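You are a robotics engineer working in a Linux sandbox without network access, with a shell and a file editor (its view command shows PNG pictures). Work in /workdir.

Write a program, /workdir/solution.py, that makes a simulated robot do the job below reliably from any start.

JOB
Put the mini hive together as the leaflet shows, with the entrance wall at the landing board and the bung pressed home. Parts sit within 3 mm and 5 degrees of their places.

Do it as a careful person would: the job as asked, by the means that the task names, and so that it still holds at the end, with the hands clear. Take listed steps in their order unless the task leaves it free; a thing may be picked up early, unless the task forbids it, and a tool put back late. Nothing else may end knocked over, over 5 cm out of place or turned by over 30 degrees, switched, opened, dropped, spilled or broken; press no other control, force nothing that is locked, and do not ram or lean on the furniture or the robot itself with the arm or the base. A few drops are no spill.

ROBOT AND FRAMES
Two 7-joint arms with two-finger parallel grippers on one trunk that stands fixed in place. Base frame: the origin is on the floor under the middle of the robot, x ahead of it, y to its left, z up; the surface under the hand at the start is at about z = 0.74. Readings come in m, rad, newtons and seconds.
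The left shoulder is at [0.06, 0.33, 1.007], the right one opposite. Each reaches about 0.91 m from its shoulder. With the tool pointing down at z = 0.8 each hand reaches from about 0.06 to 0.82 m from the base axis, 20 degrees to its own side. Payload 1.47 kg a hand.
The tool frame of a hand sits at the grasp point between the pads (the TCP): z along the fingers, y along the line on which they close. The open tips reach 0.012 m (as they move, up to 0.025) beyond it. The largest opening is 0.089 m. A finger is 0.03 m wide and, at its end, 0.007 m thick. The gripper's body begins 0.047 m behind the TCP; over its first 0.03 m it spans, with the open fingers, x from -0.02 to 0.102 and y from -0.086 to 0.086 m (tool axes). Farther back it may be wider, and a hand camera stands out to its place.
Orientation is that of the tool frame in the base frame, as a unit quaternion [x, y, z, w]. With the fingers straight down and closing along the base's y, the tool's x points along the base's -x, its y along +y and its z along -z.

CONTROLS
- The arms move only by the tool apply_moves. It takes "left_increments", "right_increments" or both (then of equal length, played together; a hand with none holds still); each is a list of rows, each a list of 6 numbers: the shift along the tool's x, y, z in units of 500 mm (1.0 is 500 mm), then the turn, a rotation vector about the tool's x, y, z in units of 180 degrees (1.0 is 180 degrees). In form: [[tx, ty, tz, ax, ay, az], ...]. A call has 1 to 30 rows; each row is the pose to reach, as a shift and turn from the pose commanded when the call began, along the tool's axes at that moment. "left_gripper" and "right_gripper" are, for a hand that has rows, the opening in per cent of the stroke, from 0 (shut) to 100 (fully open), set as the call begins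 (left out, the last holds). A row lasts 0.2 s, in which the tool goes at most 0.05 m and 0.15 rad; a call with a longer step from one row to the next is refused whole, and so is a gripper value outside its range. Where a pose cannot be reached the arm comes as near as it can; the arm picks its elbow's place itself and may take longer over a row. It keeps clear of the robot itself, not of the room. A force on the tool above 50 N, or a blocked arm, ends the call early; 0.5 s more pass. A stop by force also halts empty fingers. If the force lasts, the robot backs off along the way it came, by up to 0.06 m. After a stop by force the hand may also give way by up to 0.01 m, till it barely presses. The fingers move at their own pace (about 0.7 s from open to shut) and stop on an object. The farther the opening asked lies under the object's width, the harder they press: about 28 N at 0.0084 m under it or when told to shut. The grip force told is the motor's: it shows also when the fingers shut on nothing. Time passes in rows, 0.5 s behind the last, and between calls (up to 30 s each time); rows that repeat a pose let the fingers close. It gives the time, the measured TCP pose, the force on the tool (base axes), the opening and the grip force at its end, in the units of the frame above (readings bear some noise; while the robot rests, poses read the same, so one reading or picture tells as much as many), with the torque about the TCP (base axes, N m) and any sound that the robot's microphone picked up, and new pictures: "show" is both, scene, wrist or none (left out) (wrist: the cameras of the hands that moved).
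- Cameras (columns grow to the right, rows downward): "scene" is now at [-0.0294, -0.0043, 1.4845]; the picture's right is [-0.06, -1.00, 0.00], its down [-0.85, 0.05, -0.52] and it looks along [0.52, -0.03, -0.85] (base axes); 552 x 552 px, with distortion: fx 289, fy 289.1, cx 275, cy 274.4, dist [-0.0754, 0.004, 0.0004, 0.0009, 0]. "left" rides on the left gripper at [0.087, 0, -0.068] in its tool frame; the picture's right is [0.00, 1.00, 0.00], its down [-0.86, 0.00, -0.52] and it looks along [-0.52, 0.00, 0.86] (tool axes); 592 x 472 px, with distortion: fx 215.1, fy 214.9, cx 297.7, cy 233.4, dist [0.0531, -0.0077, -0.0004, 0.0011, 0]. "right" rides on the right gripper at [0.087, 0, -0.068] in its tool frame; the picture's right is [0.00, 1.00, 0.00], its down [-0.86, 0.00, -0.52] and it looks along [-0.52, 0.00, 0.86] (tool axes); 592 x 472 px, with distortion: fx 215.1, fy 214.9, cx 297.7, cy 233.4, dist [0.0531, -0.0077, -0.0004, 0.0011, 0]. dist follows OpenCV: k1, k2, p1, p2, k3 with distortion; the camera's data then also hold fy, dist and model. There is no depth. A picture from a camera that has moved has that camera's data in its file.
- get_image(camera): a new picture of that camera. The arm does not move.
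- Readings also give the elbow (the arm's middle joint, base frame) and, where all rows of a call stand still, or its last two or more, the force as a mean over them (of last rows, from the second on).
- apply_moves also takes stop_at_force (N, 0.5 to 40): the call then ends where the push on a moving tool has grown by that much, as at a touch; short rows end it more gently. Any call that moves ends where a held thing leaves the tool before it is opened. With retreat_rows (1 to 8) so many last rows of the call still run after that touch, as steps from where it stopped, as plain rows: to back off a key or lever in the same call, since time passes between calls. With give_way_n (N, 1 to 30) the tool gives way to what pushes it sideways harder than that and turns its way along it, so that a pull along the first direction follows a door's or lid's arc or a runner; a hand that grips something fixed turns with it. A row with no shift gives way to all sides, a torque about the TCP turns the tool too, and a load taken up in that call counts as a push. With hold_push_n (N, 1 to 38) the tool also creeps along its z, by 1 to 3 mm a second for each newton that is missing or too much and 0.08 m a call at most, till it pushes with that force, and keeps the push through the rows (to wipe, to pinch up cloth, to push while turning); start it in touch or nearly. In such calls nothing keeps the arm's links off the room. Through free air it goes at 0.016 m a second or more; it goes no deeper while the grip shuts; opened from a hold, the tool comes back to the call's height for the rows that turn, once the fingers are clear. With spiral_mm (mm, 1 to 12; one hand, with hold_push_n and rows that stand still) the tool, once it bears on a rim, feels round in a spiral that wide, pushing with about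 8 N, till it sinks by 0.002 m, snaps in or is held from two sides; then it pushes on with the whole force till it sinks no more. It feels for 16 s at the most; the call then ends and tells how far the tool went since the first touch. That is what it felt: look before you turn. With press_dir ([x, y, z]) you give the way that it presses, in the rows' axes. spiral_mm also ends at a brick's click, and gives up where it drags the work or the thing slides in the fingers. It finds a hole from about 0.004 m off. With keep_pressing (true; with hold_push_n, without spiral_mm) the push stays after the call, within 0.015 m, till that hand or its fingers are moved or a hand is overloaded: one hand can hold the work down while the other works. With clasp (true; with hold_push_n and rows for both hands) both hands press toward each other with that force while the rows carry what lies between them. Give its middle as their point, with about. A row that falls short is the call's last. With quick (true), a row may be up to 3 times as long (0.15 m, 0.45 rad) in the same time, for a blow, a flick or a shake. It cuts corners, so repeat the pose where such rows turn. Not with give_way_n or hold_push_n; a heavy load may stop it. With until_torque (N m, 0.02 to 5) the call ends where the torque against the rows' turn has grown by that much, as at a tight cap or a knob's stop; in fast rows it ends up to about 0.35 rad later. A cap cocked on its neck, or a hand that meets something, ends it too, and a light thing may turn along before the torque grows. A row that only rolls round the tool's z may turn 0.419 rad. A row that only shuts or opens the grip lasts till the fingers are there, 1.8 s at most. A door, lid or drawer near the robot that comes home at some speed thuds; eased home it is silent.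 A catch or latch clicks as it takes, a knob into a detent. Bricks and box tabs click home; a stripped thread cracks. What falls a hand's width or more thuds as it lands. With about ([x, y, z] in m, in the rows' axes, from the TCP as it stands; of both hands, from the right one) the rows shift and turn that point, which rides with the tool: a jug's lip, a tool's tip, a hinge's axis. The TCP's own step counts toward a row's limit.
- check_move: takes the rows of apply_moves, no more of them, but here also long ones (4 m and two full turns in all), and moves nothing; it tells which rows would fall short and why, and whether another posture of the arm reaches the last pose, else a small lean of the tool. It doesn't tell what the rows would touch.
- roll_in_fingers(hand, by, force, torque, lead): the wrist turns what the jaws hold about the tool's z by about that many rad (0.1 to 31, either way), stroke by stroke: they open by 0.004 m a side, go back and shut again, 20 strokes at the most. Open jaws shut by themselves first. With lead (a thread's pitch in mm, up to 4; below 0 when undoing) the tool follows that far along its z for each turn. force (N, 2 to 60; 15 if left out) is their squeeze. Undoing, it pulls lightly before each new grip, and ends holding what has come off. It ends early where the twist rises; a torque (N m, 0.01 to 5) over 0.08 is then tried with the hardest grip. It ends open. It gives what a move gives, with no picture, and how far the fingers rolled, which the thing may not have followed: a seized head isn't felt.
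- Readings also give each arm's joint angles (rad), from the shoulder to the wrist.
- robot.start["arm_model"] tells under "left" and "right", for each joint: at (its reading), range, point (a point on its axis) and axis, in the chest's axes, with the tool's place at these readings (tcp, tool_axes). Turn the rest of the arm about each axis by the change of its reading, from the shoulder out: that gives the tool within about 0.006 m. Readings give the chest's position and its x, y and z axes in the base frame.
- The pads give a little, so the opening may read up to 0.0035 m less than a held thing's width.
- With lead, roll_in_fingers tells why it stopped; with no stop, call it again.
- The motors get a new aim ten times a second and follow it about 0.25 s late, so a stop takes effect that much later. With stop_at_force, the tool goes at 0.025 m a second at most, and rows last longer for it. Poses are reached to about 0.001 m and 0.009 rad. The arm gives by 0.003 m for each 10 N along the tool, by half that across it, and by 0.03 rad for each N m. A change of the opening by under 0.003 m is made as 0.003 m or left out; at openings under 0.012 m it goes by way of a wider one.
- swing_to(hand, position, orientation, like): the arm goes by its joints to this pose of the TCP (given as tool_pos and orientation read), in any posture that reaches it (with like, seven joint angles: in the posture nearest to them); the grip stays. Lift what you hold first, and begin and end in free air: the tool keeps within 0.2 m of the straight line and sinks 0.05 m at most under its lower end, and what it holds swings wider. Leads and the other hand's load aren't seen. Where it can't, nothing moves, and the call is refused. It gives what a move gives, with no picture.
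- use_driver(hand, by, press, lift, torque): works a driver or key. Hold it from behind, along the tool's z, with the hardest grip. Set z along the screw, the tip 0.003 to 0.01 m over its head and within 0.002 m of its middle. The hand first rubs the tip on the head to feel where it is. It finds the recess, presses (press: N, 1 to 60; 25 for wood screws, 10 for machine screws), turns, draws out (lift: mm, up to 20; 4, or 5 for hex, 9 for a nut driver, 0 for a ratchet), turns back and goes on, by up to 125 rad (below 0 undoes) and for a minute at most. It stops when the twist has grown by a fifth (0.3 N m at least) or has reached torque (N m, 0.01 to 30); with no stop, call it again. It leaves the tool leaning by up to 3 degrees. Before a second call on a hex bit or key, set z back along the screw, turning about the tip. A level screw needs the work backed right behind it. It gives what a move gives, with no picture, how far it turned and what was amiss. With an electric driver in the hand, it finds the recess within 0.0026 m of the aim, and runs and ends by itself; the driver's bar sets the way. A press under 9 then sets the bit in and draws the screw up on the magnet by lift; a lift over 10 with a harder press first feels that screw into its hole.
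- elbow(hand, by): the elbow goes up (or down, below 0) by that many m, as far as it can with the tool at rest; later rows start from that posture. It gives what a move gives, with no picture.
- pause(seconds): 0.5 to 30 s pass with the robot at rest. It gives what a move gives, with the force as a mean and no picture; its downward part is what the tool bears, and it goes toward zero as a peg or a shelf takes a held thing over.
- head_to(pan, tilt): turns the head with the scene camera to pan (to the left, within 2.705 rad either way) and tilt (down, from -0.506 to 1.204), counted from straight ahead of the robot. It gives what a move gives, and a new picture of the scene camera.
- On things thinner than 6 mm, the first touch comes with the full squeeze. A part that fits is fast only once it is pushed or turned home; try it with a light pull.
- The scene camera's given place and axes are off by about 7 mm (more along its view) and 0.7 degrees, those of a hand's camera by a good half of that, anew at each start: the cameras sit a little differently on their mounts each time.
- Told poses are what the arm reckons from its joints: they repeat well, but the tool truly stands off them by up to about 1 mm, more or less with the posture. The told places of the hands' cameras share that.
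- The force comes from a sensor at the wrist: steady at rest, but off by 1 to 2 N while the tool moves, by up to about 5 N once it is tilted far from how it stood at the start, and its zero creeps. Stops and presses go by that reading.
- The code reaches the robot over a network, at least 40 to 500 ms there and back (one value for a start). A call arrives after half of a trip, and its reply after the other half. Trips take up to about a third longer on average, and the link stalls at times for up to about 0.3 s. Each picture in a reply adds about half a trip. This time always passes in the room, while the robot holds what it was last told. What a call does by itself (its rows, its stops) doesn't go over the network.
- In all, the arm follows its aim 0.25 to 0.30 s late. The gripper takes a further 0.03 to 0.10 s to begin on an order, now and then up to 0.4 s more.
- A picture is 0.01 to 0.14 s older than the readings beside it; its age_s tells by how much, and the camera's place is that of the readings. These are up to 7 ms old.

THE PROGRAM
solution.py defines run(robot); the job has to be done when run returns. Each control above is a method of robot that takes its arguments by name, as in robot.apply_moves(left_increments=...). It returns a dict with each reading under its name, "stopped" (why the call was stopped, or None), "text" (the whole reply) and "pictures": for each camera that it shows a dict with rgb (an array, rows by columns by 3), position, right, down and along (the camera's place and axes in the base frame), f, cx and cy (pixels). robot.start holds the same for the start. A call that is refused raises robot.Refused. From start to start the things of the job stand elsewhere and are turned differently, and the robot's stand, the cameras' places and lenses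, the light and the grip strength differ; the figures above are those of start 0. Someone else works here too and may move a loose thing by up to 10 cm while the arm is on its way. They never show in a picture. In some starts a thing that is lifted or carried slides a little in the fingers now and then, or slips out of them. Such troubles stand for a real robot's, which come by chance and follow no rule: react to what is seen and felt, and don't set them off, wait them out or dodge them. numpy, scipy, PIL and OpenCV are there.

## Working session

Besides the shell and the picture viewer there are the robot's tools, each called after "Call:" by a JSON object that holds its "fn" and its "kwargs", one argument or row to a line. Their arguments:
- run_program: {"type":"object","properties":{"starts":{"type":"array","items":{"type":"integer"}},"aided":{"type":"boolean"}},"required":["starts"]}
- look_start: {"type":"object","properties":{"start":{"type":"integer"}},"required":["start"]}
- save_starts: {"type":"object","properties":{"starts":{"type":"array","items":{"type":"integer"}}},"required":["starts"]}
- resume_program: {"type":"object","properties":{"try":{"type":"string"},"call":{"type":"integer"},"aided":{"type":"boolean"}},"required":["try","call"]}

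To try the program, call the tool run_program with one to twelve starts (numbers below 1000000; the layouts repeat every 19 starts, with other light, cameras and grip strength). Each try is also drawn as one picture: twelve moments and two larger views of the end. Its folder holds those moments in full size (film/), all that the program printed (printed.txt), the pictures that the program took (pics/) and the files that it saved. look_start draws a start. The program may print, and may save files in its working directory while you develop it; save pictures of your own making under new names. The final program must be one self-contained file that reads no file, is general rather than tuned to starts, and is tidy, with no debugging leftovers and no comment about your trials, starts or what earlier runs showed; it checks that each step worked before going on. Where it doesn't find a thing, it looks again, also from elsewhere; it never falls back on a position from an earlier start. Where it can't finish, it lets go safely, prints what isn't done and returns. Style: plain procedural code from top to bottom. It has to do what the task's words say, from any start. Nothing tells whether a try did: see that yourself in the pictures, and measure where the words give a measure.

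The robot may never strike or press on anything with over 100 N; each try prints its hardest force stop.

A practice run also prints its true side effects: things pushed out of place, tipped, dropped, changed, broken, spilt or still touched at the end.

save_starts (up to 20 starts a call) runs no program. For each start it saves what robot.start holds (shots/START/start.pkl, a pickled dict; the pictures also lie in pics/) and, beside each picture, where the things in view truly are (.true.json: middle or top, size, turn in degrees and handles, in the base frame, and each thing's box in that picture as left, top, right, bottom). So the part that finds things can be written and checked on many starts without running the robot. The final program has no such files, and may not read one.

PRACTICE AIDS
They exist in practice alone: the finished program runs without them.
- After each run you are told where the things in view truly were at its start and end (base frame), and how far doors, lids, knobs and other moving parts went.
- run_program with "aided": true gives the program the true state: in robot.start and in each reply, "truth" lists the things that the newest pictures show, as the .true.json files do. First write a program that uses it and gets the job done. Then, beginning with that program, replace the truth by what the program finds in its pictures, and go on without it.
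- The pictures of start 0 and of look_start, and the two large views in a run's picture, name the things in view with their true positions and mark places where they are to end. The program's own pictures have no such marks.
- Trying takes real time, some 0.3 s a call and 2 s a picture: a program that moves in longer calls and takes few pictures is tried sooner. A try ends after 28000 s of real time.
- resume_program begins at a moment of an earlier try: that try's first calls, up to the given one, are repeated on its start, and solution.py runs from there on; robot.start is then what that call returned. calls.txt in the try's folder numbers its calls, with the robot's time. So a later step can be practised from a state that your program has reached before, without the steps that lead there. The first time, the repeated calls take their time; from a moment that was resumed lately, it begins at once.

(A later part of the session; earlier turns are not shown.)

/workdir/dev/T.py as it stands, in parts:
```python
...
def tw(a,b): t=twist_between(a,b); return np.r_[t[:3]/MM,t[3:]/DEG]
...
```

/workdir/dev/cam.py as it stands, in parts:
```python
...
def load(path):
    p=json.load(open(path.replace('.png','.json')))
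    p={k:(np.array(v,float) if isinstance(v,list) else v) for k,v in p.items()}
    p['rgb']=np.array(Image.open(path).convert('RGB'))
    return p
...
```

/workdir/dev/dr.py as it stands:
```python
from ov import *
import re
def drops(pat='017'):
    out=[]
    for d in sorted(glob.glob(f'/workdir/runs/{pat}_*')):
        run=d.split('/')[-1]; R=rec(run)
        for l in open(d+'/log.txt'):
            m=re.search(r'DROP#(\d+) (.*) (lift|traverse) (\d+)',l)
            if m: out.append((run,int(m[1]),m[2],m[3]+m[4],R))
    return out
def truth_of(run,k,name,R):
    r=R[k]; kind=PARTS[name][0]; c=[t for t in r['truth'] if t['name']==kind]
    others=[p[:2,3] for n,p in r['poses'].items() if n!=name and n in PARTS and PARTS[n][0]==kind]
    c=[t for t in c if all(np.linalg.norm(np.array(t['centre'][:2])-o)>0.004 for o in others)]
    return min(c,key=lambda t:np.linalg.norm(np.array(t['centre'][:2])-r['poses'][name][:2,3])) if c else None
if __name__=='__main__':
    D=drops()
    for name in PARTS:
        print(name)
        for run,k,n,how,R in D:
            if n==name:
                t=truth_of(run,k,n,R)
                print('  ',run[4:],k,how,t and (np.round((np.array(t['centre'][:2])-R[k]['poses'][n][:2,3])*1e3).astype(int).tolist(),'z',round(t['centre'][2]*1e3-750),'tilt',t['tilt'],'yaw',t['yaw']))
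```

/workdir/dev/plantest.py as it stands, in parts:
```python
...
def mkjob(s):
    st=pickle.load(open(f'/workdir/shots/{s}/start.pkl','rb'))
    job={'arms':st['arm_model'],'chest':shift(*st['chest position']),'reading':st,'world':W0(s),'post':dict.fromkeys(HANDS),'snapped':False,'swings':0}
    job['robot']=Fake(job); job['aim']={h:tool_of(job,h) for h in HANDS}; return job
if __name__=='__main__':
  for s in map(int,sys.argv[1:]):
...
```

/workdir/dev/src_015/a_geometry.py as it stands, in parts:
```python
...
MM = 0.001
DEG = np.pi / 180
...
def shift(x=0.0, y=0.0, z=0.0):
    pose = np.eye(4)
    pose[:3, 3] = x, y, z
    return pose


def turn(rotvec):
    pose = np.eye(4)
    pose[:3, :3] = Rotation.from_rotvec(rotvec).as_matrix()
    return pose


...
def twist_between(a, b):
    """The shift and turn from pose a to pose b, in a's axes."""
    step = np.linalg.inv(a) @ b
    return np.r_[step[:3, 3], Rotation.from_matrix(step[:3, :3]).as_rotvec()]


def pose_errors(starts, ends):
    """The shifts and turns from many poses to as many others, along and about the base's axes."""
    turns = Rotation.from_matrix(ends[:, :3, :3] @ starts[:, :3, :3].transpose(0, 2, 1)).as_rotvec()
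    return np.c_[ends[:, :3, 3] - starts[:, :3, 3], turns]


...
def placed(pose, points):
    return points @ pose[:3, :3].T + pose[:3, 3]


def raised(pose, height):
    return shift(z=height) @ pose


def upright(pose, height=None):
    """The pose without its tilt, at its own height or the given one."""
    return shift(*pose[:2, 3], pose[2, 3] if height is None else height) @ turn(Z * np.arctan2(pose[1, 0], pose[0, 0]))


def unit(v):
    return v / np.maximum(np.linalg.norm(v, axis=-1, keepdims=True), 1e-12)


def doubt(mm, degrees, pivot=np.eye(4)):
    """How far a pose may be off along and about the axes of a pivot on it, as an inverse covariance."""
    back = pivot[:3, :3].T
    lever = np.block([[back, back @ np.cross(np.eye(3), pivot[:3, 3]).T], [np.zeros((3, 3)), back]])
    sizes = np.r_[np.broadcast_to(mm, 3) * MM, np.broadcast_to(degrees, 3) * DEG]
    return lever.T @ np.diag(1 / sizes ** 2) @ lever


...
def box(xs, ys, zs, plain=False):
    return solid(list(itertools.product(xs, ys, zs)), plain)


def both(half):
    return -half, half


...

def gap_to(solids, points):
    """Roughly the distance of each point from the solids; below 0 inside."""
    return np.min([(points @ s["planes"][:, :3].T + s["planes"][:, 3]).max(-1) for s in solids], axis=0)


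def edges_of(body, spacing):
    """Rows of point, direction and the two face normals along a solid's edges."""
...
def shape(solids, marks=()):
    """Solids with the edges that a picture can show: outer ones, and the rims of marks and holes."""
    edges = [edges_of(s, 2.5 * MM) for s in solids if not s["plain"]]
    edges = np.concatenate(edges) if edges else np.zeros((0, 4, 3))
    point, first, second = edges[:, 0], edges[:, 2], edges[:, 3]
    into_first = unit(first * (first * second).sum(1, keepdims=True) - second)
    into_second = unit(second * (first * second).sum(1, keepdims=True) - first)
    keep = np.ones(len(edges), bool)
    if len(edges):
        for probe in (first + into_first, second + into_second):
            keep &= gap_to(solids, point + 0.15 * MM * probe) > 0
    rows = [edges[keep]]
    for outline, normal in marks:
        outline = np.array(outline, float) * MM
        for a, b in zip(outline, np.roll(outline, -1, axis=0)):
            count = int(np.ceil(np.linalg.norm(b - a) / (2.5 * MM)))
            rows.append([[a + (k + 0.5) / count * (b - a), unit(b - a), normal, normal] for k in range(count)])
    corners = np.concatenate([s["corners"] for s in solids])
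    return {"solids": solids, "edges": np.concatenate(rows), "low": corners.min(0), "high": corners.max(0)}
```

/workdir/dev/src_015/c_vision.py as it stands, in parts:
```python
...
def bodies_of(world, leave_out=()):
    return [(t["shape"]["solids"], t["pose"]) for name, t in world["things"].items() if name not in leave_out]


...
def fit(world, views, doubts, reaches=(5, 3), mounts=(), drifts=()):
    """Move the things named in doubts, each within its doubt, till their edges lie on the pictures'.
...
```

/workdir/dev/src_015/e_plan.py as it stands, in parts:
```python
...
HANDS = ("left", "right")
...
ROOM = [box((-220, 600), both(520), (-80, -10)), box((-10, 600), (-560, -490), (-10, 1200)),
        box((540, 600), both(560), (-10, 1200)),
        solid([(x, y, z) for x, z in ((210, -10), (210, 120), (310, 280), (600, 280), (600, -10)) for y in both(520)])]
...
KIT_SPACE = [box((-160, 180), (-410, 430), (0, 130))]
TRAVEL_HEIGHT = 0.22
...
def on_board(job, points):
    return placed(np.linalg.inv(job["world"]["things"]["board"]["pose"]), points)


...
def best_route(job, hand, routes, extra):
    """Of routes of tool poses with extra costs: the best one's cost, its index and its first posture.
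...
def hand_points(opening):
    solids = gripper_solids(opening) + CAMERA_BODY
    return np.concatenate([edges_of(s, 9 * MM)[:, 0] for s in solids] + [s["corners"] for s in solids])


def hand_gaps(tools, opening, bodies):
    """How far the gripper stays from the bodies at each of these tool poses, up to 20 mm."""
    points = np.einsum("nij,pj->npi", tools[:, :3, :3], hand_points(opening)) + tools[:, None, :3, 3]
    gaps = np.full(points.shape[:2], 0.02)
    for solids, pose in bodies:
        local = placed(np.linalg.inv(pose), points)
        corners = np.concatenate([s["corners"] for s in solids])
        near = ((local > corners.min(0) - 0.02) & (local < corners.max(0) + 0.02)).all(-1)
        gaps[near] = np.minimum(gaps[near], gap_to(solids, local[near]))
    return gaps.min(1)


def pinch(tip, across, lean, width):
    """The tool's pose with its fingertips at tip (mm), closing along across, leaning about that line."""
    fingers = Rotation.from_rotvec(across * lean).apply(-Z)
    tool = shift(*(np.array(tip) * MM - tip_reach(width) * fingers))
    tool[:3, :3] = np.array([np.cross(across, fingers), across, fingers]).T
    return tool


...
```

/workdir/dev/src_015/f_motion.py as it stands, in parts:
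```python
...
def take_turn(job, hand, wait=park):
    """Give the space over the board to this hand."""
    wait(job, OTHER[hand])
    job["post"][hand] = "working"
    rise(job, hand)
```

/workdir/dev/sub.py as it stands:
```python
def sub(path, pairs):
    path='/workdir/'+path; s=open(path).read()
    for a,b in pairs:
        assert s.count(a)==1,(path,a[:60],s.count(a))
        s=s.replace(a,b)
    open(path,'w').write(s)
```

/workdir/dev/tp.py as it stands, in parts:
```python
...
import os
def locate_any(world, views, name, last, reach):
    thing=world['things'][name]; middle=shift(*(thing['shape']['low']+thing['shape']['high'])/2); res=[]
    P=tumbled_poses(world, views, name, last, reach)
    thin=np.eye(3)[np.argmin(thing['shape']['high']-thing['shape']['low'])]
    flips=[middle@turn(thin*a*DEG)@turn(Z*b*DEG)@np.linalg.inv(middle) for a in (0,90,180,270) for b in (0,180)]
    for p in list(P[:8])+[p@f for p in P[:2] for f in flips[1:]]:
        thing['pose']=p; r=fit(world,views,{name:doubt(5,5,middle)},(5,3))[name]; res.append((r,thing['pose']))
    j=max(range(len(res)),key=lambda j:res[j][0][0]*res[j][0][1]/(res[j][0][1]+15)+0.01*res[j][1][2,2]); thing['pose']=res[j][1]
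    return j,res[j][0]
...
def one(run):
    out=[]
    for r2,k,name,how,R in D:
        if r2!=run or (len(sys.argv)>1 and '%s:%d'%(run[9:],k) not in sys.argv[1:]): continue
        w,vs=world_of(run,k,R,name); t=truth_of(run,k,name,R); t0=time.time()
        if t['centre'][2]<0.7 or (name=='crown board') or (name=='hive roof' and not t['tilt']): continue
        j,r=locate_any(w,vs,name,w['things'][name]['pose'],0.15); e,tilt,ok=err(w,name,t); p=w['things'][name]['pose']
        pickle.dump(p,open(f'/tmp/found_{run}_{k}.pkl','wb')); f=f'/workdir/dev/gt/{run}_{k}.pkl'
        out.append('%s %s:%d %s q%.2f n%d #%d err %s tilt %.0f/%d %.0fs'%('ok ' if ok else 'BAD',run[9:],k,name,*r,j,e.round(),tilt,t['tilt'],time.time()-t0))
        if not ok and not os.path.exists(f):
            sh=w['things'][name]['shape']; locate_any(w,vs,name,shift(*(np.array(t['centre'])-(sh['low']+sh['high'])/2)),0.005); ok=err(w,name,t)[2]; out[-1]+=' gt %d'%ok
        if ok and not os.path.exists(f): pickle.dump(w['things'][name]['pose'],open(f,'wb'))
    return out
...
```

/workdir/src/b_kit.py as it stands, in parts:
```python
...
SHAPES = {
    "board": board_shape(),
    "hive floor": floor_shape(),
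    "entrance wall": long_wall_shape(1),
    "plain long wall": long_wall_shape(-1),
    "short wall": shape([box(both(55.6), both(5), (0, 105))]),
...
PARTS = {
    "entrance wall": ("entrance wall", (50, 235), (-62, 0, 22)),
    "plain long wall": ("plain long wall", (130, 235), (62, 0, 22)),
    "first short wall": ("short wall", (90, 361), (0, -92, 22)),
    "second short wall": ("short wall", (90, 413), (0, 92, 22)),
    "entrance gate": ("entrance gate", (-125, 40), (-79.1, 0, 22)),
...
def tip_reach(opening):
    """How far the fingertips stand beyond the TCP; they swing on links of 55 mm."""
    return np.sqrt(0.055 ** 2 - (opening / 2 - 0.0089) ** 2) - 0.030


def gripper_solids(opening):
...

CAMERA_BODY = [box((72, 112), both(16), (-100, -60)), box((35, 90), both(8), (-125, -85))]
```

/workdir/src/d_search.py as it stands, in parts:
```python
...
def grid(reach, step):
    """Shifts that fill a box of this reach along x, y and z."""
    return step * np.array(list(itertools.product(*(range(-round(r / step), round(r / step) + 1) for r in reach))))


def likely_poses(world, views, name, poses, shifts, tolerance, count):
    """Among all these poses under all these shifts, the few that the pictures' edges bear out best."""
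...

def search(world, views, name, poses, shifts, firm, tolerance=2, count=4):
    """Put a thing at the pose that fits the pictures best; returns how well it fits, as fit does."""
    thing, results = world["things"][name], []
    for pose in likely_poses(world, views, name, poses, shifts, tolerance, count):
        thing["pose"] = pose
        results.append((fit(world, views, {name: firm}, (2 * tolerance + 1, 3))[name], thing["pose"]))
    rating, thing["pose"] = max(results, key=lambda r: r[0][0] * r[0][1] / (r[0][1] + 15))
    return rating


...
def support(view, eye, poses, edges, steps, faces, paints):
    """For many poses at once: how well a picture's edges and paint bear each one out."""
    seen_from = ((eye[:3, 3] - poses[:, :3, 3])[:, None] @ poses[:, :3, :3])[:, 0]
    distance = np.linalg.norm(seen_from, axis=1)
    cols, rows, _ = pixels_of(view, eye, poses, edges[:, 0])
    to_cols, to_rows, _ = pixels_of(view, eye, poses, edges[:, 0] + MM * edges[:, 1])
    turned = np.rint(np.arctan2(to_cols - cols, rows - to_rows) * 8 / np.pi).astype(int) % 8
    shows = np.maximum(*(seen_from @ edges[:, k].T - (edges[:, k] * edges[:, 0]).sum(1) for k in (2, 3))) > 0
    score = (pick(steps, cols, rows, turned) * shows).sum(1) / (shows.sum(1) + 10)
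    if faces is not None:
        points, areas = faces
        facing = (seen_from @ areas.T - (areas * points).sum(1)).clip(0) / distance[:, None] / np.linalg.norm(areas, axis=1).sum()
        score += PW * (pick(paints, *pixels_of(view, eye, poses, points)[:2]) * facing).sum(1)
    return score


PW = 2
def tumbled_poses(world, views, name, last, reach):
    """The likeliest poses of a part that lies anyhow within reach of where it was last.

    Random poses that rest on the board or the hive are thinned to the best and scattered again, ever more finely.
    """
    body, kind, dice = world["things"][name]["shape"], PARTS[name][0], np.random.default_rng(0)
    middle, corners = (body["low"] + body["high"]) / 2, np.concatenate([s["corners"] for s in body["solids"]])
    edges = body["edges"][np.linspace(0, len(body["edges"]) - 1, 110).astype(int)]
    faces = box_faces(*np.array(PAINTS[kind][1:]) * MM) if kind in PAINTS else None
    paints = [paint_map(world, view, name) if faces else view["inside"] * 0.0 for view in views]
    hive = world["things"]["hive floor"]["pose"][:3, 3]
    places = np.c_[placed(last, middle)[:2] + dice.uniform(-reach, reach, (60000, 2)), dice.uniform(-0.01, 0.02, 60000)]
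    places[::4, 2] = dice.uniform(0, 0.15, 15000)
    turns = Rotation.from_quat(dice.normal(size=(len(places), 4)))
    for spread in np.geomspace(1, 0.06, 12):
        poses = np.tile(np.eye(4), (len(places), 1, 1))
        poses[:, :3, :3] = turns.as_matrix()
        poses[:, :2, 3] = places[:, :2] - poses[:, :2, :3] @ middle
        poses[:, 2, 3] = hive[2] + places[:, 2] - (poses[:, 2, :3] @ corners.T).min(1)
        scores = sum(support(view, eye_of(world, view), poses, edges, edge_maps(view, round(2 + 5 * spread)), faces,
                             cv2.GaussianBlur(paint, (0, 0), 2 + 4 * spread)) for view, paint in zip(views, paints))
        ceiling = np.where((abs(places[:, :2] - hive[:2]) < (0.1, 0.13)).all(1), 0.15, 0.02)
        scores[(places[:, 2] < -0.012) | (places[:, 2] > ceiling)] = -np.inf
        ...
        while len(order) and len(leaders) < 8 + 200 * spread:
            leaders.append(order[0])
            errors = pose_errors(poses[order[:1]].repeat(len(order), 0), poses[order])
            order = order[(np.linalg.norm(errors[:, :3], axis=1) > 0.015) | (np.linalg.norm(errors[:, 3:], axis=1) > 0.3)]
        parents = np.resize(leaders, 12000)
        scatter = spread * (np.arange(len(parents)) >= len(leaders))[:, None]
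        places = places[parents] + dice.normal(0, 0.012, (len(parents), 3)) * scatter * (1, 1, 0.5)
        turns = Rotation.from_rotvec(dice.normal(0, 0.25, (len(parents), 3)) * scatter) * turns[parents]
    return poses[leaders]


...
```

```bash
cd /workdir/dev; python3 - <<'EOF'
s=open('/workdir/src/e_plan.py').read()
a=s.index('def pinch(')
new='''def pinch(tip, inward, across, lean, width):
    """The tool's pose with its fingertips at tip (mm), closing along across and leaning about that line from inward."""
    fingers = Rotation.from_rotvec(across * lean).apply(inward)
    tool = shift(*(np.array(tip) * MM - tip_reach(width) * fingers))
    tool[:3, :3] = np.array([np.cross(across, fingers), across, fingers]).T
    return tool


# A hold is the middle of an edge, the way into the part from there, the line on which the fingers close,
# the width there, how deep the fingers may go, and how far off the middle they may go when they lean (mm).
HOLDS = {
    "entrance wall": [((4, 0, 105), -Z, X, 18, (36, 29), (0, 25, 50))],
    "plain long wall": [((-4, 0, 105), -Z, X, 18, (36, 29), (0, 25, 50))],
    "short wall": [((0, 0, 105), -Z, Y, 10, (34, 25), (0, 15, 28))],
    "wax frame": [((0, 0, 94), -Z, Y, 16, (22, 15), (0, 12, 22))],
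    "frame feeder": [((0, 0, 94), -Z, Y, 16, (11,), (0, 12, 22))],
    "crown board": [((0, 49.2 * s, 22), -Z, Y, 14, (12.5,), (0,)) for s in (-1, 1)],
    "hive roof": [((0, 0, 82), -Z, X, 16, (15,), (0,))],
}
# Holds that serve only to stand a fallen part up again: at its ends, its ledge, its bars or its ears.
EARS = [((60 * s, 8 * t, 88), -t * Y, Z, 12, (13,), ()) for s in (-1, 1) for t in (-1, 1)]
SPARE_HOLDS = {
    "entrance wall": [((13, y, 88.5), -X, Z, 19, (7,), ()) for y in (-32, -16, 0, 16, 32)]
    + [((0, 85.6 * s, 40), -s * Y, X, 10, (34,), (0,)) for s in (-1, 1)],
    "plain long wall": [((-13, y, 88.5), X, Z, 19, (7,), ()) for y in (-32, -16, 0, 16, 32)]
    + [((0, 85.6 * s, 40), -s * Y, X, 10, (34,), (0,)) for s in (-1, 1)],
    "short wall": [((55.6 * s, 0, 60), -s * X, Y, 10, (34,), (0, 20)) for s in (-1, 1)],
    "entrance gate": [((2 * s, 0, 24), -s * X, Y, 70, (3.2,), (0, -12)) for s in (-1, 1)],
    "wax frame": [((41 * s, 10 * t, 48), -t * Y, X, 6, (7,), (0, -12)) for s in (-1, 1) for t in (-1, 1)]
    + [((44 * s, 0, 45), -s * X, Y, 20, (24,), (0,)) for s in (-1, 1)] + EARS,
    "frame feeder": [((44 * s, 0, 45), -s * X, Y, 22, (28,), (0,)) for s in (-1, 1)] + EARS,
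}


def grips_at(holds):
    """Grips as (cost, the tool's pose on the part, the way in which it leaves the part, the width between the pads)."""
    grips, leans = [], (0, 12, -12, 24, -24, 34, -34, 43, -43, 51, -51, 58, -58, 65, -65)
    for edge, inward, across, width, depths, offsets in holds:
        for lean, sense, deep, offset in itertools.product(leans if offsets else (0,), (-1, 1), depths, offsets or (0,)):
            if lean or not offset:
                tip = edge + offset * np.sign(lean) * np.cross(inward, across) + (deep - 16 * np.sin(abs(lean) * DEG)) * inward
                cost = (lean / 20) ** 2 + (offset / 18) ** 2 + 0.1 * (depths[0] - deep)
                grips.append((cost, pinch(tip, inward, sense * across, sense * lean * DEG, width * MM), -inward, width * MM))
    return grips


def grips_for(kind, pose):
    """The grips with which a part that lies at this pose can be set into the hive."""
    grips = grips_at(HOLDS.get(kind, []))
    if kind == "entrance gate":
        for lean, side in itertools.product(np.array((16, 22, 30, 38, 46)) * DEG, (-1, 1)):
            tip = np.array([side * (7.5 - 16 * np.cos(lean)), 0, 24 + 13 * np.tan(lean) - 16 * np.sin(lean)])
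            grips.append(((lean / DEG - 26) ** 2 / 100, pinch(tip, -Z, side * Y, -lean, 0.07), Z, 0.07))
    elif kind == "cork bung":
        level = unit(np.cross(Z, pose[2, :3]))
        lines = (level, -level) if pose[2, 2] < np.cos(10 * DEG) else [turn(Z * a * DEG)[:3, 0] for a in range(0, 360, 45)]
        for across, lean, deep in itertools.product(lines, np.arange(-56, 57, 14) * DEG, (11, 8.5)):
            uphill = -np.sign(lean) * turn(across * lean)[:3, :3] @ np.cross(across, Z)
            tip = (19 - deep + 5 * np.sin(abs(lean))) * Z + 10 * uphill
            grips.append((5 * lean ** 2 + 0.8 * (11 - deep), pinch(tip, -Z, across, lean, 0.036), unit(pose[2, :3] + Z), 0.036))
    return grips


def seats_of(world, name):
    """Where a part belongs, and the poses in which it fits there just as well."""
    kind, _, place = PARTS[name]
    seat = world["things"]["hive floor"]["pose"] @ shift(*np.array(place) * MM)
    if kind == "cork bung":
        seat = world["things"]["crown board"]["pose"] @ shift(z=1.5 * MM)
        return [seat @ turn(Z * a * DEG) for a in range(0, 360, 45)]
    return [seat] if "wall" in kind and kind != "short wall" else [seat, seat @ turn(Z * np.pi)]


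def carry_height(name):
    """The height over the board at which a part's foot clears all that is on its way."""
    return {"entrance gate": 0.06, "cork bung": 0.169, "hive roof": 0.169}.get(name, 0.147)


def at_least(world, pose, height):
    """The pose, raised if need be to this height over the board."""
    return raised(pose, max(world["things"]["board"]["pose"][2, 3] + height - pose[2, 3], 0))


def at_height(pose, height):
    return raised(pose, height - pose[2, 3])


def lift_height(world, name, tool, goal):
    """The TCP's height at which a part can be turned and carried from where it lies to over its goal."""
    part, board = world["things"][name], world["things"]["board"]["pose"]
    x, y = twist_between(board, part["pose"])[:2]
    clear = carry_height(name) if x < -0.04 and abs(y) < 0.07 and goal[2, 2] > 0.99 else max(carry_height(name), 0.147)
    drop = max((pose @ tool)[2, 3] - placed(pose, corners_of(part["shape"]["solids"]))[:, 2].min() for pose in (part["pose"], goal))
    return max(board[2, 3] + clear + drop + 0.025 * tilted(part["pose"]), (part["pose"] @ tool)[2, 3] + 0.04)


def way_gaps(tools, outs, opening, bodies):
    """How far the gripper stays from the bodies at these poses, and on its way out to those and then up."""
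    gaps, aslant = hand_gaps(tools, opening, bodies), (outs - tools)[:, 2, 3] < 0.044
    for poses in ((tools + outs) / 2, outs, raised(outs, 0.04), raised(outs, 0.08)):
        gaps[aslant] = np.minimum(gaps[aslant], hand_gaps(poses[aslant], opening, bodies) + 0.002)
    return gaps


def plan_move(job, name, hand, grips, goals, extra):
    """Choose among grips of one width, goals with extra costs, and the arm's postures. None if there is no way."""
    world, part, width = job["world"], job["world"]["things"][name], grips[0][3]
    lies, tools = part["pose"], np.array([tool for _, tool, _, _ in grips])
    outs = np.array([shift(*0.045 * out) @ tool for _, tool, out, _ in grips])
    others = bodies_of(world, [name]) + [(ROOM, world["things"]["board"]["pose"])]
    clear = np.minimum(way_gaps(lies @ tools, lies @ outs, min(width + 0.014, 0.086), others),
                       hand_gaps(tools, width + 0.008, [(part["shape"]["solids"], np.eye(4))]) + 0.003)
    g, k = np.nonzero(np.outer(clear > 0.0005, np.ones(len(goals))))
    wrists = placed(np.linalg.inv(world["things"]["board"]["pose"]), (goals[k] @ tools[g] @ shift(z=-0.25))[:, :3, 3])
    chosen = np.random.default_rng(0).permutation(np.flatnonzero(gap_to(KIT_SPACE + ROOM, wrists) > 0.04))[:1000]
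    g, k = g[chosen], k[chosen]
    gaps = np.minimum(clear[g], way_gaps(goals[k] @ tools[g], goals[k] @ outs[g], width, others))
    g, k, gaps = g[gaps > 0.0005], k[gaps > 0.0005], gaps[gaps > 0.0005]
    if not len(g):
        return None
    routes = []
    for tool, out, goal in zip(tools[g], outs[g], goals[k]):
        height = lift_height(world, name, tool, goal)
        routes.append([at_least(world, lies @ out, TRAVEL_HEIGHT), lies @ tool, at_height(lies @ tool, height),
                       at_height(goal @ tool, height), goal @ tool, at_least(world, goal @ out, TRAVEL_HEIGHT)])
    costs = np.array([grip[0] for grip in grips])[g] + extra[k] + ((0.008 - gaps).clip(0) / 0.004) ** 2
    cost, best, posture = best_route(job, hand, np.array(routes), costs)
    _, tool, out, _ = grips[g[best]]
    plan = {"cost": cost, "hand": hand, "posture": posture, "entry": routes[best][0], "lift": routes[best][2][2, 3],
            "tool": tool, "out": out, "width": width, "goal": goals[k[best]]}
    return plan if np.isfinite(cost) else None


def swivels(start, ends):
    return np.linalg.norm(pose_errors(np.tile(start, (len(ends), 1, 1)), ends)[:, 3:], axis=1)


def plan_setting_in(job, name, hand):
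    lies, seats = job["world"]["things"][name]["pose"], np.array(seats_of(job["world"], name))
    turns = swivels(lies, seats)
    handy = turns < max(100 * DEG, turns.min() + 0.2)
    plan = plan_move(job, name, hand, grips_for(PARTS[name][0], lies), seats[handy], turns[handy] ** 2)
    return plan and {**plan, "swivel": np.linalg.inv(seats[0]) @ plan["goal"]}


def plan_standing_up(job, name, hand):
    """Plan to stand a part on a free patch of the board. The gate may have to be laid elsewhere first."""
    world, kind = job["world"], PARTS[name][0]
    board, lies, body = world["things"]["board"]["pose"], world["things"][name]["pose"], world["things"][name]["shape"]
    rests = [np.eye(4)] + [shift(z=0.002) @ turn(s * Y * np.pi / 2) for s in (-1, 1) if kind == "entrance gate"]
    goals = np.array([board @ shift(*spot) @ turn(Z * a * DEG) @ rest
                      for spot in grid((0.16, 0.42, 0), 0.02) for a in range(0, 360, 30) for rest in rests])
    points = np.einsum("nij,pj->npi", goals[:, :3, :3], body["edges"][::8, 0]) + goals[:, None, :3, 3]
    free = (abs(on_board(job, points)[..., :2]) < (0.175, 0.435)).all((1, 2))
    for solids, pose in bodies_of(world, ("board", name)) + [(SHAPES["board"]["solids"][1:], board)]:
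        gaps = gap_to(solids, placed(np.linalg.inv(pose), points[free])).min(1)
        free[free] = gaps > (0.005 if pose is board else 0.03)
    goals = goals[free]
    extra = np.linalg.norm((goals - lies)[:, :3, 3], axis=1) / 0.1 + swivels(lies, goals) ** 2
    extra += np.min([swivels(seat, goals) for seat in seats_of(world, name)], axis=0) ** 2 + 15 * (goals[:, 2, 2] < 0.5)
    grips = grips_for(kind, lies) + grips_at(SPARE_HOLDS.get(kind, []))
    plans = [plan_move(job, name, hand, [grip for grip in grips if grip[3] == width], goals, extra) for width in {grip[3] for grip in grips}]
    return min(filter(None, plans), key=lambda plan: plan["cost"], default=None)


'''
s=s[:a]+new
old='''    solids = gripper_solids(opening) + CAMERA_BODY
    return np.concatenate([edges_of(s, 9 * MM)[:, 0] for s in solids] + [s["corners"] for s in solids])
'''
assert old in s
s=s.replace(old,'''    solids = gripper_solids(opening) + CAMERA_BODY + WRIST_BODY
    return np.concatenate([edges_of(s, 9 * MM)[:, 0] for s in solids] + [corners_of(solids)])
''').replace('''        corners = np.concatenate([s["corners"] for s in solids])
        near =''','''        corners = corners_of(solids)
        near =''').replace('''    return gaps.min(1)
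''','''    return gaps.min(1)
''')
open('/workdir/src/e_plan.py','w').write(s)
from sub import sub
sub('src/b_kit.py',[('''CAMERA_BODY = [box((72, 112), both(16), (-100, -60)), box((35, 90), both(8), (-125, -85))]
''','''CAMERA_BODY = [box((72, 112), both(16), (-100, -60)), box((35, 90), both(8), (-125, -85))]
WRIST_BODY = [box(both(45), both(45), (-250, -160))]
''')])
sub('src/a_geometry.py',[('''def unit(v):''','''def tilted(pose):
    return pose[2, 2] < np.cos(3 * DEG)


def unit(v):'''),('''def gap_to(''','''def corners_of(solids):
    return np.concatenate([s["corners"] for s in solids])


def gap_to('''),('''    corners = np.concatenate([s["corners"] for s in solids])
    return {"solids"''','''    corners = corners_of(solids)
    return {"solids"''')])
EOF
cat /tmp/tp.txt; ls gt | wc -l
```

```text
48
```

```bash
cd /workdir/dev; python3 - <<'EOF'
from sub import sub
sub('src/e_plan.py',[('unit(pose[2, :3] + Z), 0.036','pose[2, :3], 0.036')])
EOF
cat > rp.py <<'EOF'
from plantest import *
import re,os
from multiprocessing import Pool
def case(f):
    run,k=re.match(r'gt/(.*)_(\d+).pkl',f).groups(); s=int(run.split('start')[1])
    name=[re.search(r'DROP#\d+ (.*) (lift|traverse)',l)[1] for l in open(f'/workdir/runs/{run}/log.txt') if 'DROP#%s '%k in l][0]
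    p=pickle.load(open(f,'rb'))
    if name.endswith('short wall') and p[2,2]<0: p=p@shift(z=0.105)@turn(X*np.pi)
    if not tilted(p): return None
    job=mkjob(s); w=job['world']
    for n in PARTS:
        if n==name: break
        w['things'][n]['pose']=seats_of(w,n)[0]
    w['things'][name]['pose']=p; out='%d:%s %s tilt %.0f'%(s,k,name,np.degrees(np.arccos(p[2,2]))); t0=time.time()
    for planner in (plan_setting_in,plan_standing_up):
        got=False
        for hand in HANDS:
            take_turn(job,hand); r=planner(job,name,hand)
            if r:
                got=True; lean=lambda T:np.degrees(np.arccos(-T[2,2].clip(-1,1)))
                out+=' | %s %s c%.0f w%.0f lean %.0f>%.0f'%(planner.__name__[5:8],hand[0],r['cost'],r['width']*1e3,lean(p@r['tool']),lean(r['goal']@r['tool']))
                if planner is plan_standing_up: out+=' at %s'%(tw(w['things']['board']['pose'],r['goal'])[[0,1,5]].round())
                break
        if got: break
    return out+(' NONE' if not got else '')+' %.0fs'%(time.time()-t0)
if __name__=='__main__':
    fs=sorted(glob.glob('gt/*.pkl'))
    if len(sys.argv)>1: fs=['gt/017_start%s.pkl'%a.replace(':','_') for a in sys.argv[1:]]
    with Pool(2) as P:
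        for o in P.imap(case,fs):
            if o: print(o,flush=True)
EOF
sleep 420; cat /tmp/tp.txt; ls gt | wc -l
```

```text
49
```

```bash
ps aux --sort=-%cpu | head -6; sleep 120; cat /tmp/tp.txt
```

```text
USER       PID %CPU %MEM    VSZ   RSS TTY      STAT START   TIME COMMAND
root      4885  0.5  0.0      0     0 ?        I    08:27   0:14 [kdamond.0]
root         1  0.3  0.3  65664 13460 ?        S<Ll 03:20   1:18 /process_api --firecracker-init --addr 0.0.0.0:2024 --max-ws-buffer-size 32768 --block-local-connections --log-vsock-port 5002 --control-vsock-port 5001 --listen-vsock-port 2024 --tcp-readiness-only --auth-required
BAD 0:68 entrance gate q0.73 n116 #6 err [-1.  1. -2.] tilt 5/0 14s gt 0
BAD 0:80 fourth wax frame q0.90 n307 #2 err [-85. -50. -39.] tilt 97/31 17s
BAD 11:72 first wax frame q0.71 n192 #11 err [161.  32. -10.] tilt 75/48 18s
BAD 11:75 second wax frame q0.74 n203 #7 err [ 150. -106.   15.] tilt 75/90 12s gt 0
BAD 11:80 frame feeder q0.55 n327 #7 err [-1. -2.  4.] tilt 67/77 12s gt 0
BAD 15:72 second wax frame q0.89 n216 #1 err [ 120. -144.   10.] tilt 80/102 16s
BAD 15:75 third wax frame q0.90 n273 #4 err [128.  24.   5.] tilt 79/90 16s
BAD 17:59 plain long wall q0.72 n371 #1 err [5. 1. 6.] tilt 129/51 16s
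BAD 2:68 entrance gate q0.61 n92 #8 err [ 0. -0.  2.] tilt 17/6 16s
BAD 2:74 second wax frame q0.87 n259 #1 err [  46. -214.   35.] tilt 39/102 17s
BAD 2:77 third wax frame q0.48 n262 #2 err [-16. -73.  12.] tilt 112/0 16s
BAD 4:59 plain long wall q0.93 n216 #12 err [ 9. -0. -0.] tilt 7/8 18s gt 0
BAD 4:62 first short wall q0.83 n80 #11 err [  39. -116.   -4.] tilt 6/0 11s
BAD 4:65 second short wall q0.85 n232 #6 err [-163.   88.  -28.] tilt 87/0 15s
BAD 4:68 entrance gate q0.52 n117 #19 err [ 12.   1. -11.] tilt 56/0 19s gt 0
BAD 7:59 plain long wall q0.89 n266 #13 err [ 9. -1.  1.] tilt 1/0 20s gt 0
BAD 7:62 first short wall q0.67 n134 #11 err [  40.  -24. -105.] tilt 1/0 16s gt 0
BAD 7:65 second short wall q0.26 n289 #19 err [  52. -215.   17.] tilt 79/0 17s
BAD 7:68 entrance gate q0.71 n105 #3 err [-0.  1. -3.] tilt 5/0 17s gt 0
BAD 7:71 first wax frame q0.43 n158 #7 err [ 146. -177.   36.] tilt 108/82 18s gt 1
BAD 7:74 second wax frame q0.35 n184 #7 err [ 167. -141.   18.] tilt 27/82 19s gt 1
BAD 8:66 entrance gate q0.70 n78 #11 err [ 0. -1.  1.] tilt 7/0 16s gt 0
BAD 8:69 first wax frame q0.64 n127 #5 err [ 221. -175.   39.] tilt 47/102 18s gt 1
BAD 8:72 second wax frame q0.57 n145 #16 err [217. -70.  -4.] tilt 86/0 17s gt 1
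BAD 8:78 fourth wax frame q0.79 n330 #1 err [  54. -168.   -3.] tilt 32/0 16s gt 1
39 of 64 ok; q: [0.72, 0.72, 0.74, 0.77, 0.79, 0.8, 0.83, 0.84, 0.84, 0.85, 0.85, 0.85] ranks [8, 8, 8, 8, 8, 9, 10, 12, 12, 13, 13, 16]
```

```bash
cd /workdir/dev; python3 - <<'EOF'
from sub import sub
sub('src/d_search.py',[('''def search(world''','''def fits_from(world, views, name, poses, firm, reach):
    """Fit a thing from each of these poses; gives the ratings with the poses that came of it."""
    thing, results = world["things"][name], []
    for pose in poses:
        thing["pose"] = pose
        results.append((fit(world, views, {name: firm}, (reach, 3))[name], thing["pose"]))
    return results


def search(world'''),('''    thing, results = world["things"][name], []
    for pose in likely_poses(world, views, name, poses, shifts, tolerance, count):
        thing["pose"] = pose
        results.append((fit(world, views, {name: firm}, (2 * tolerance + 1, 3))[name], thing["pose"]))
    rating, thing["pose"] = max(''','''    likely = likely_poses(world, views, name, poses, shifts, tolerance, count)
    results = fits_from(world, views, name, likely, firm, 2 * tolerance + 1)
    rating, world["things"][name]["pose"] = max('''),
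('score += PW * (','score += 2 * ('),('''PW = 2


''',''),
('''np.concatenate([s["corners"] for s in body["solids"]])''','corners_of(body["solids"])'),
('''    turns = Rotation.from_quat(dice.normal(size=(len(places), 4)))
''','''    quaternions = dice.normal(size=(len(places), 4))
    quaternions[1::4, :2], places[1::4, 2] = 0, 0
    turns = Rotation.from_quat(quaternions)
'''),
('''    return poses[leaders]
''','''    return poses[leaders[:8]]


def evidence(result):
    """By how much a fit's edges are borne out more often than not; standing upright counts for a little."""
    (share, amount), pose = result
    return amount * (share - 0.5 + 0.01 * pose[2, 2] + 0.03 * (pose[2, 2] > 0.99999))


def search_tumbled(world, views, name, last, reach):
    """Like search, for a part that may lie on any side. Its flips look much alike, so all are tried."""
    body, ground = world["things"][name]["shape"], world["things"]["board"]["pose"][2, 3]
    middle, thin = shift(*(body["low"] + body["high"]) / 2), np.eye(3)[np.argmin(body["high"] - body["low"])]
    results = fits_from(world, views, name, tumbled_poses(world, views, name, last, reach), doubt(5, 5, middle), 5)
    best = max(results, key=evidence)[1] @ middle
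    flips = [best @ turn(thin * a * DEG) @ turn(Z * b * DEG) @ shift(*off * thin) @ np.linalg.inv(middle)
             for a in (0, 90, 180, 270) for b in (0, 180) for off in (0, 2 * thin @ middle[:3, 3])[:1 + (0 < abs(thin @ middle[:3, 3]) < 0.01)]]
    results += fits_from(world, views, name, flips, doubt(5, 5, middle), 5)
    stands = [upright(pose @ middle, ground + middle[2, 3]) @ np.linalg.inv(middle) for _, pose in sorted(results, key=evidence)[-4:]]
    results += fits_from(world, views, name, stands, doubt((5, 5, 0.5), (0.03, 0.03, 5)), 5)
    rating, world["things"][name]["pose"] = max(results, key=evidence)
    return rating
''')])
# flips about the plate's own middle: simpler than offsets
sub('src/d_search.py',[('''    middle, thin = shift(*(body["low"] + body["high"]) / 2), np.eye(3)[np.argmin(body["high"] - body["low"])]
''','''    middle, thin = shift(z=body["high"][2] / 2), np.eye(3)[np.argmin(body["high"] - body["low"])]
'''),('''    flips = [best @ turn(thin * a * DEG) @ turn(Z * b * DEG) @ shift(*off * thin) @ np.linalg.inv(middle)
             for a in (0, 90, 180, 270) for b in (0, 180) for off in (0, 2 * thin @ middle[:3, 3])[:1 + (0 < abs(thin @ middle[:3, 3]) < 0.01)]]
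''','''    flips = [best @ turn(thin * a * DEG) @ turn(Z * b * DEG) @ np.linalg.inv(middle) for a in (0, 90, 180, 270) for b in (0, 180)]
''')])
s=open('tp.py').read(); a=s.index('def locate_any'); b=s.index('def err')
s=s[:a]+'''def locate_any(world, views, name, last, reach): return 0,search_tumbled(world, views, name, last, reach)
'''+s[b:]
s=s.replace("        pickle.dump(p,open(f'/tmp","        ok or print(run,k,flush=True,file=sys.stderr)\n        pickle.dump(p,open(f'/tmp")
s=s.replace("        j,r=locate_any(w,vs,name,w['things'][name]['pose'],0.15)","        if os.environ.get('GT') and os.path.exists(f'/workdir/dev/gt/{run}_{k}.pkl'): continue\n        sh=w['things'][name]['shape']\n        j,r=locate_any(w,vs,name,*((shift(*(np.array(t['centre'])-(sh['low']+sh['high'])/2)),0.005) if os.environ.get('GT') else (w['things'][name]['pose'],0.15)))")
s=s.replace("if not ok and not os.path.exists(f):","if 0:")
open('tp.py','w').write(s)
EOF
export OMP_NUM_THREADS=1 OPENBLAS_NUM_THREADS=1; time GT=1 timeout 560 python3 tp.py 2>/dev/null
```

```text
ok  0:68 entrance gate q0.76 n117 #0 err [ 0.  1. -1.] tilt 0/0 15s
BAD 11:75 second wax frame q0.51 n281 #0 err [-11.   7.  26.] tilt 73/90 16s
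BAD 11:80 frame feeder q0.55 n262 #0 err [  1. -11.  -4.] tilt 108/77 16s
ok  4:59 plain long wall q0.83 n322 #0 err [ 1. -0. -1.] tilt 7/8 14s
BAD 4:68 entrance gate q0.57 n151 #0 err [ 12.   1. -10.] tilt 51/0 14s
ok  7:59 plain long wall q0.76 n375 #0 err [ 1. -1.  1.] tilt 0/0 16s
BAD 7:62 first short wall q0.63 n39 #0 err [  10.  -42. -114.] tilt 69/0 15s
BAD 7:68 entrance gate q0.71 n105 #0 err [-0.  1. -3.] tilt 5/0 11s
ok  8:66 entrance gate q0.72 n77 #0 err [-0. -1.  1.] tilt 0/0 16s
4 of 9 ok; q: [0.72, 0.76, 0.76, 0.83] ranks [0, 0, 0, 0]
real	1m17.376s
user	2m4.180s
sys	0m14.326s
```

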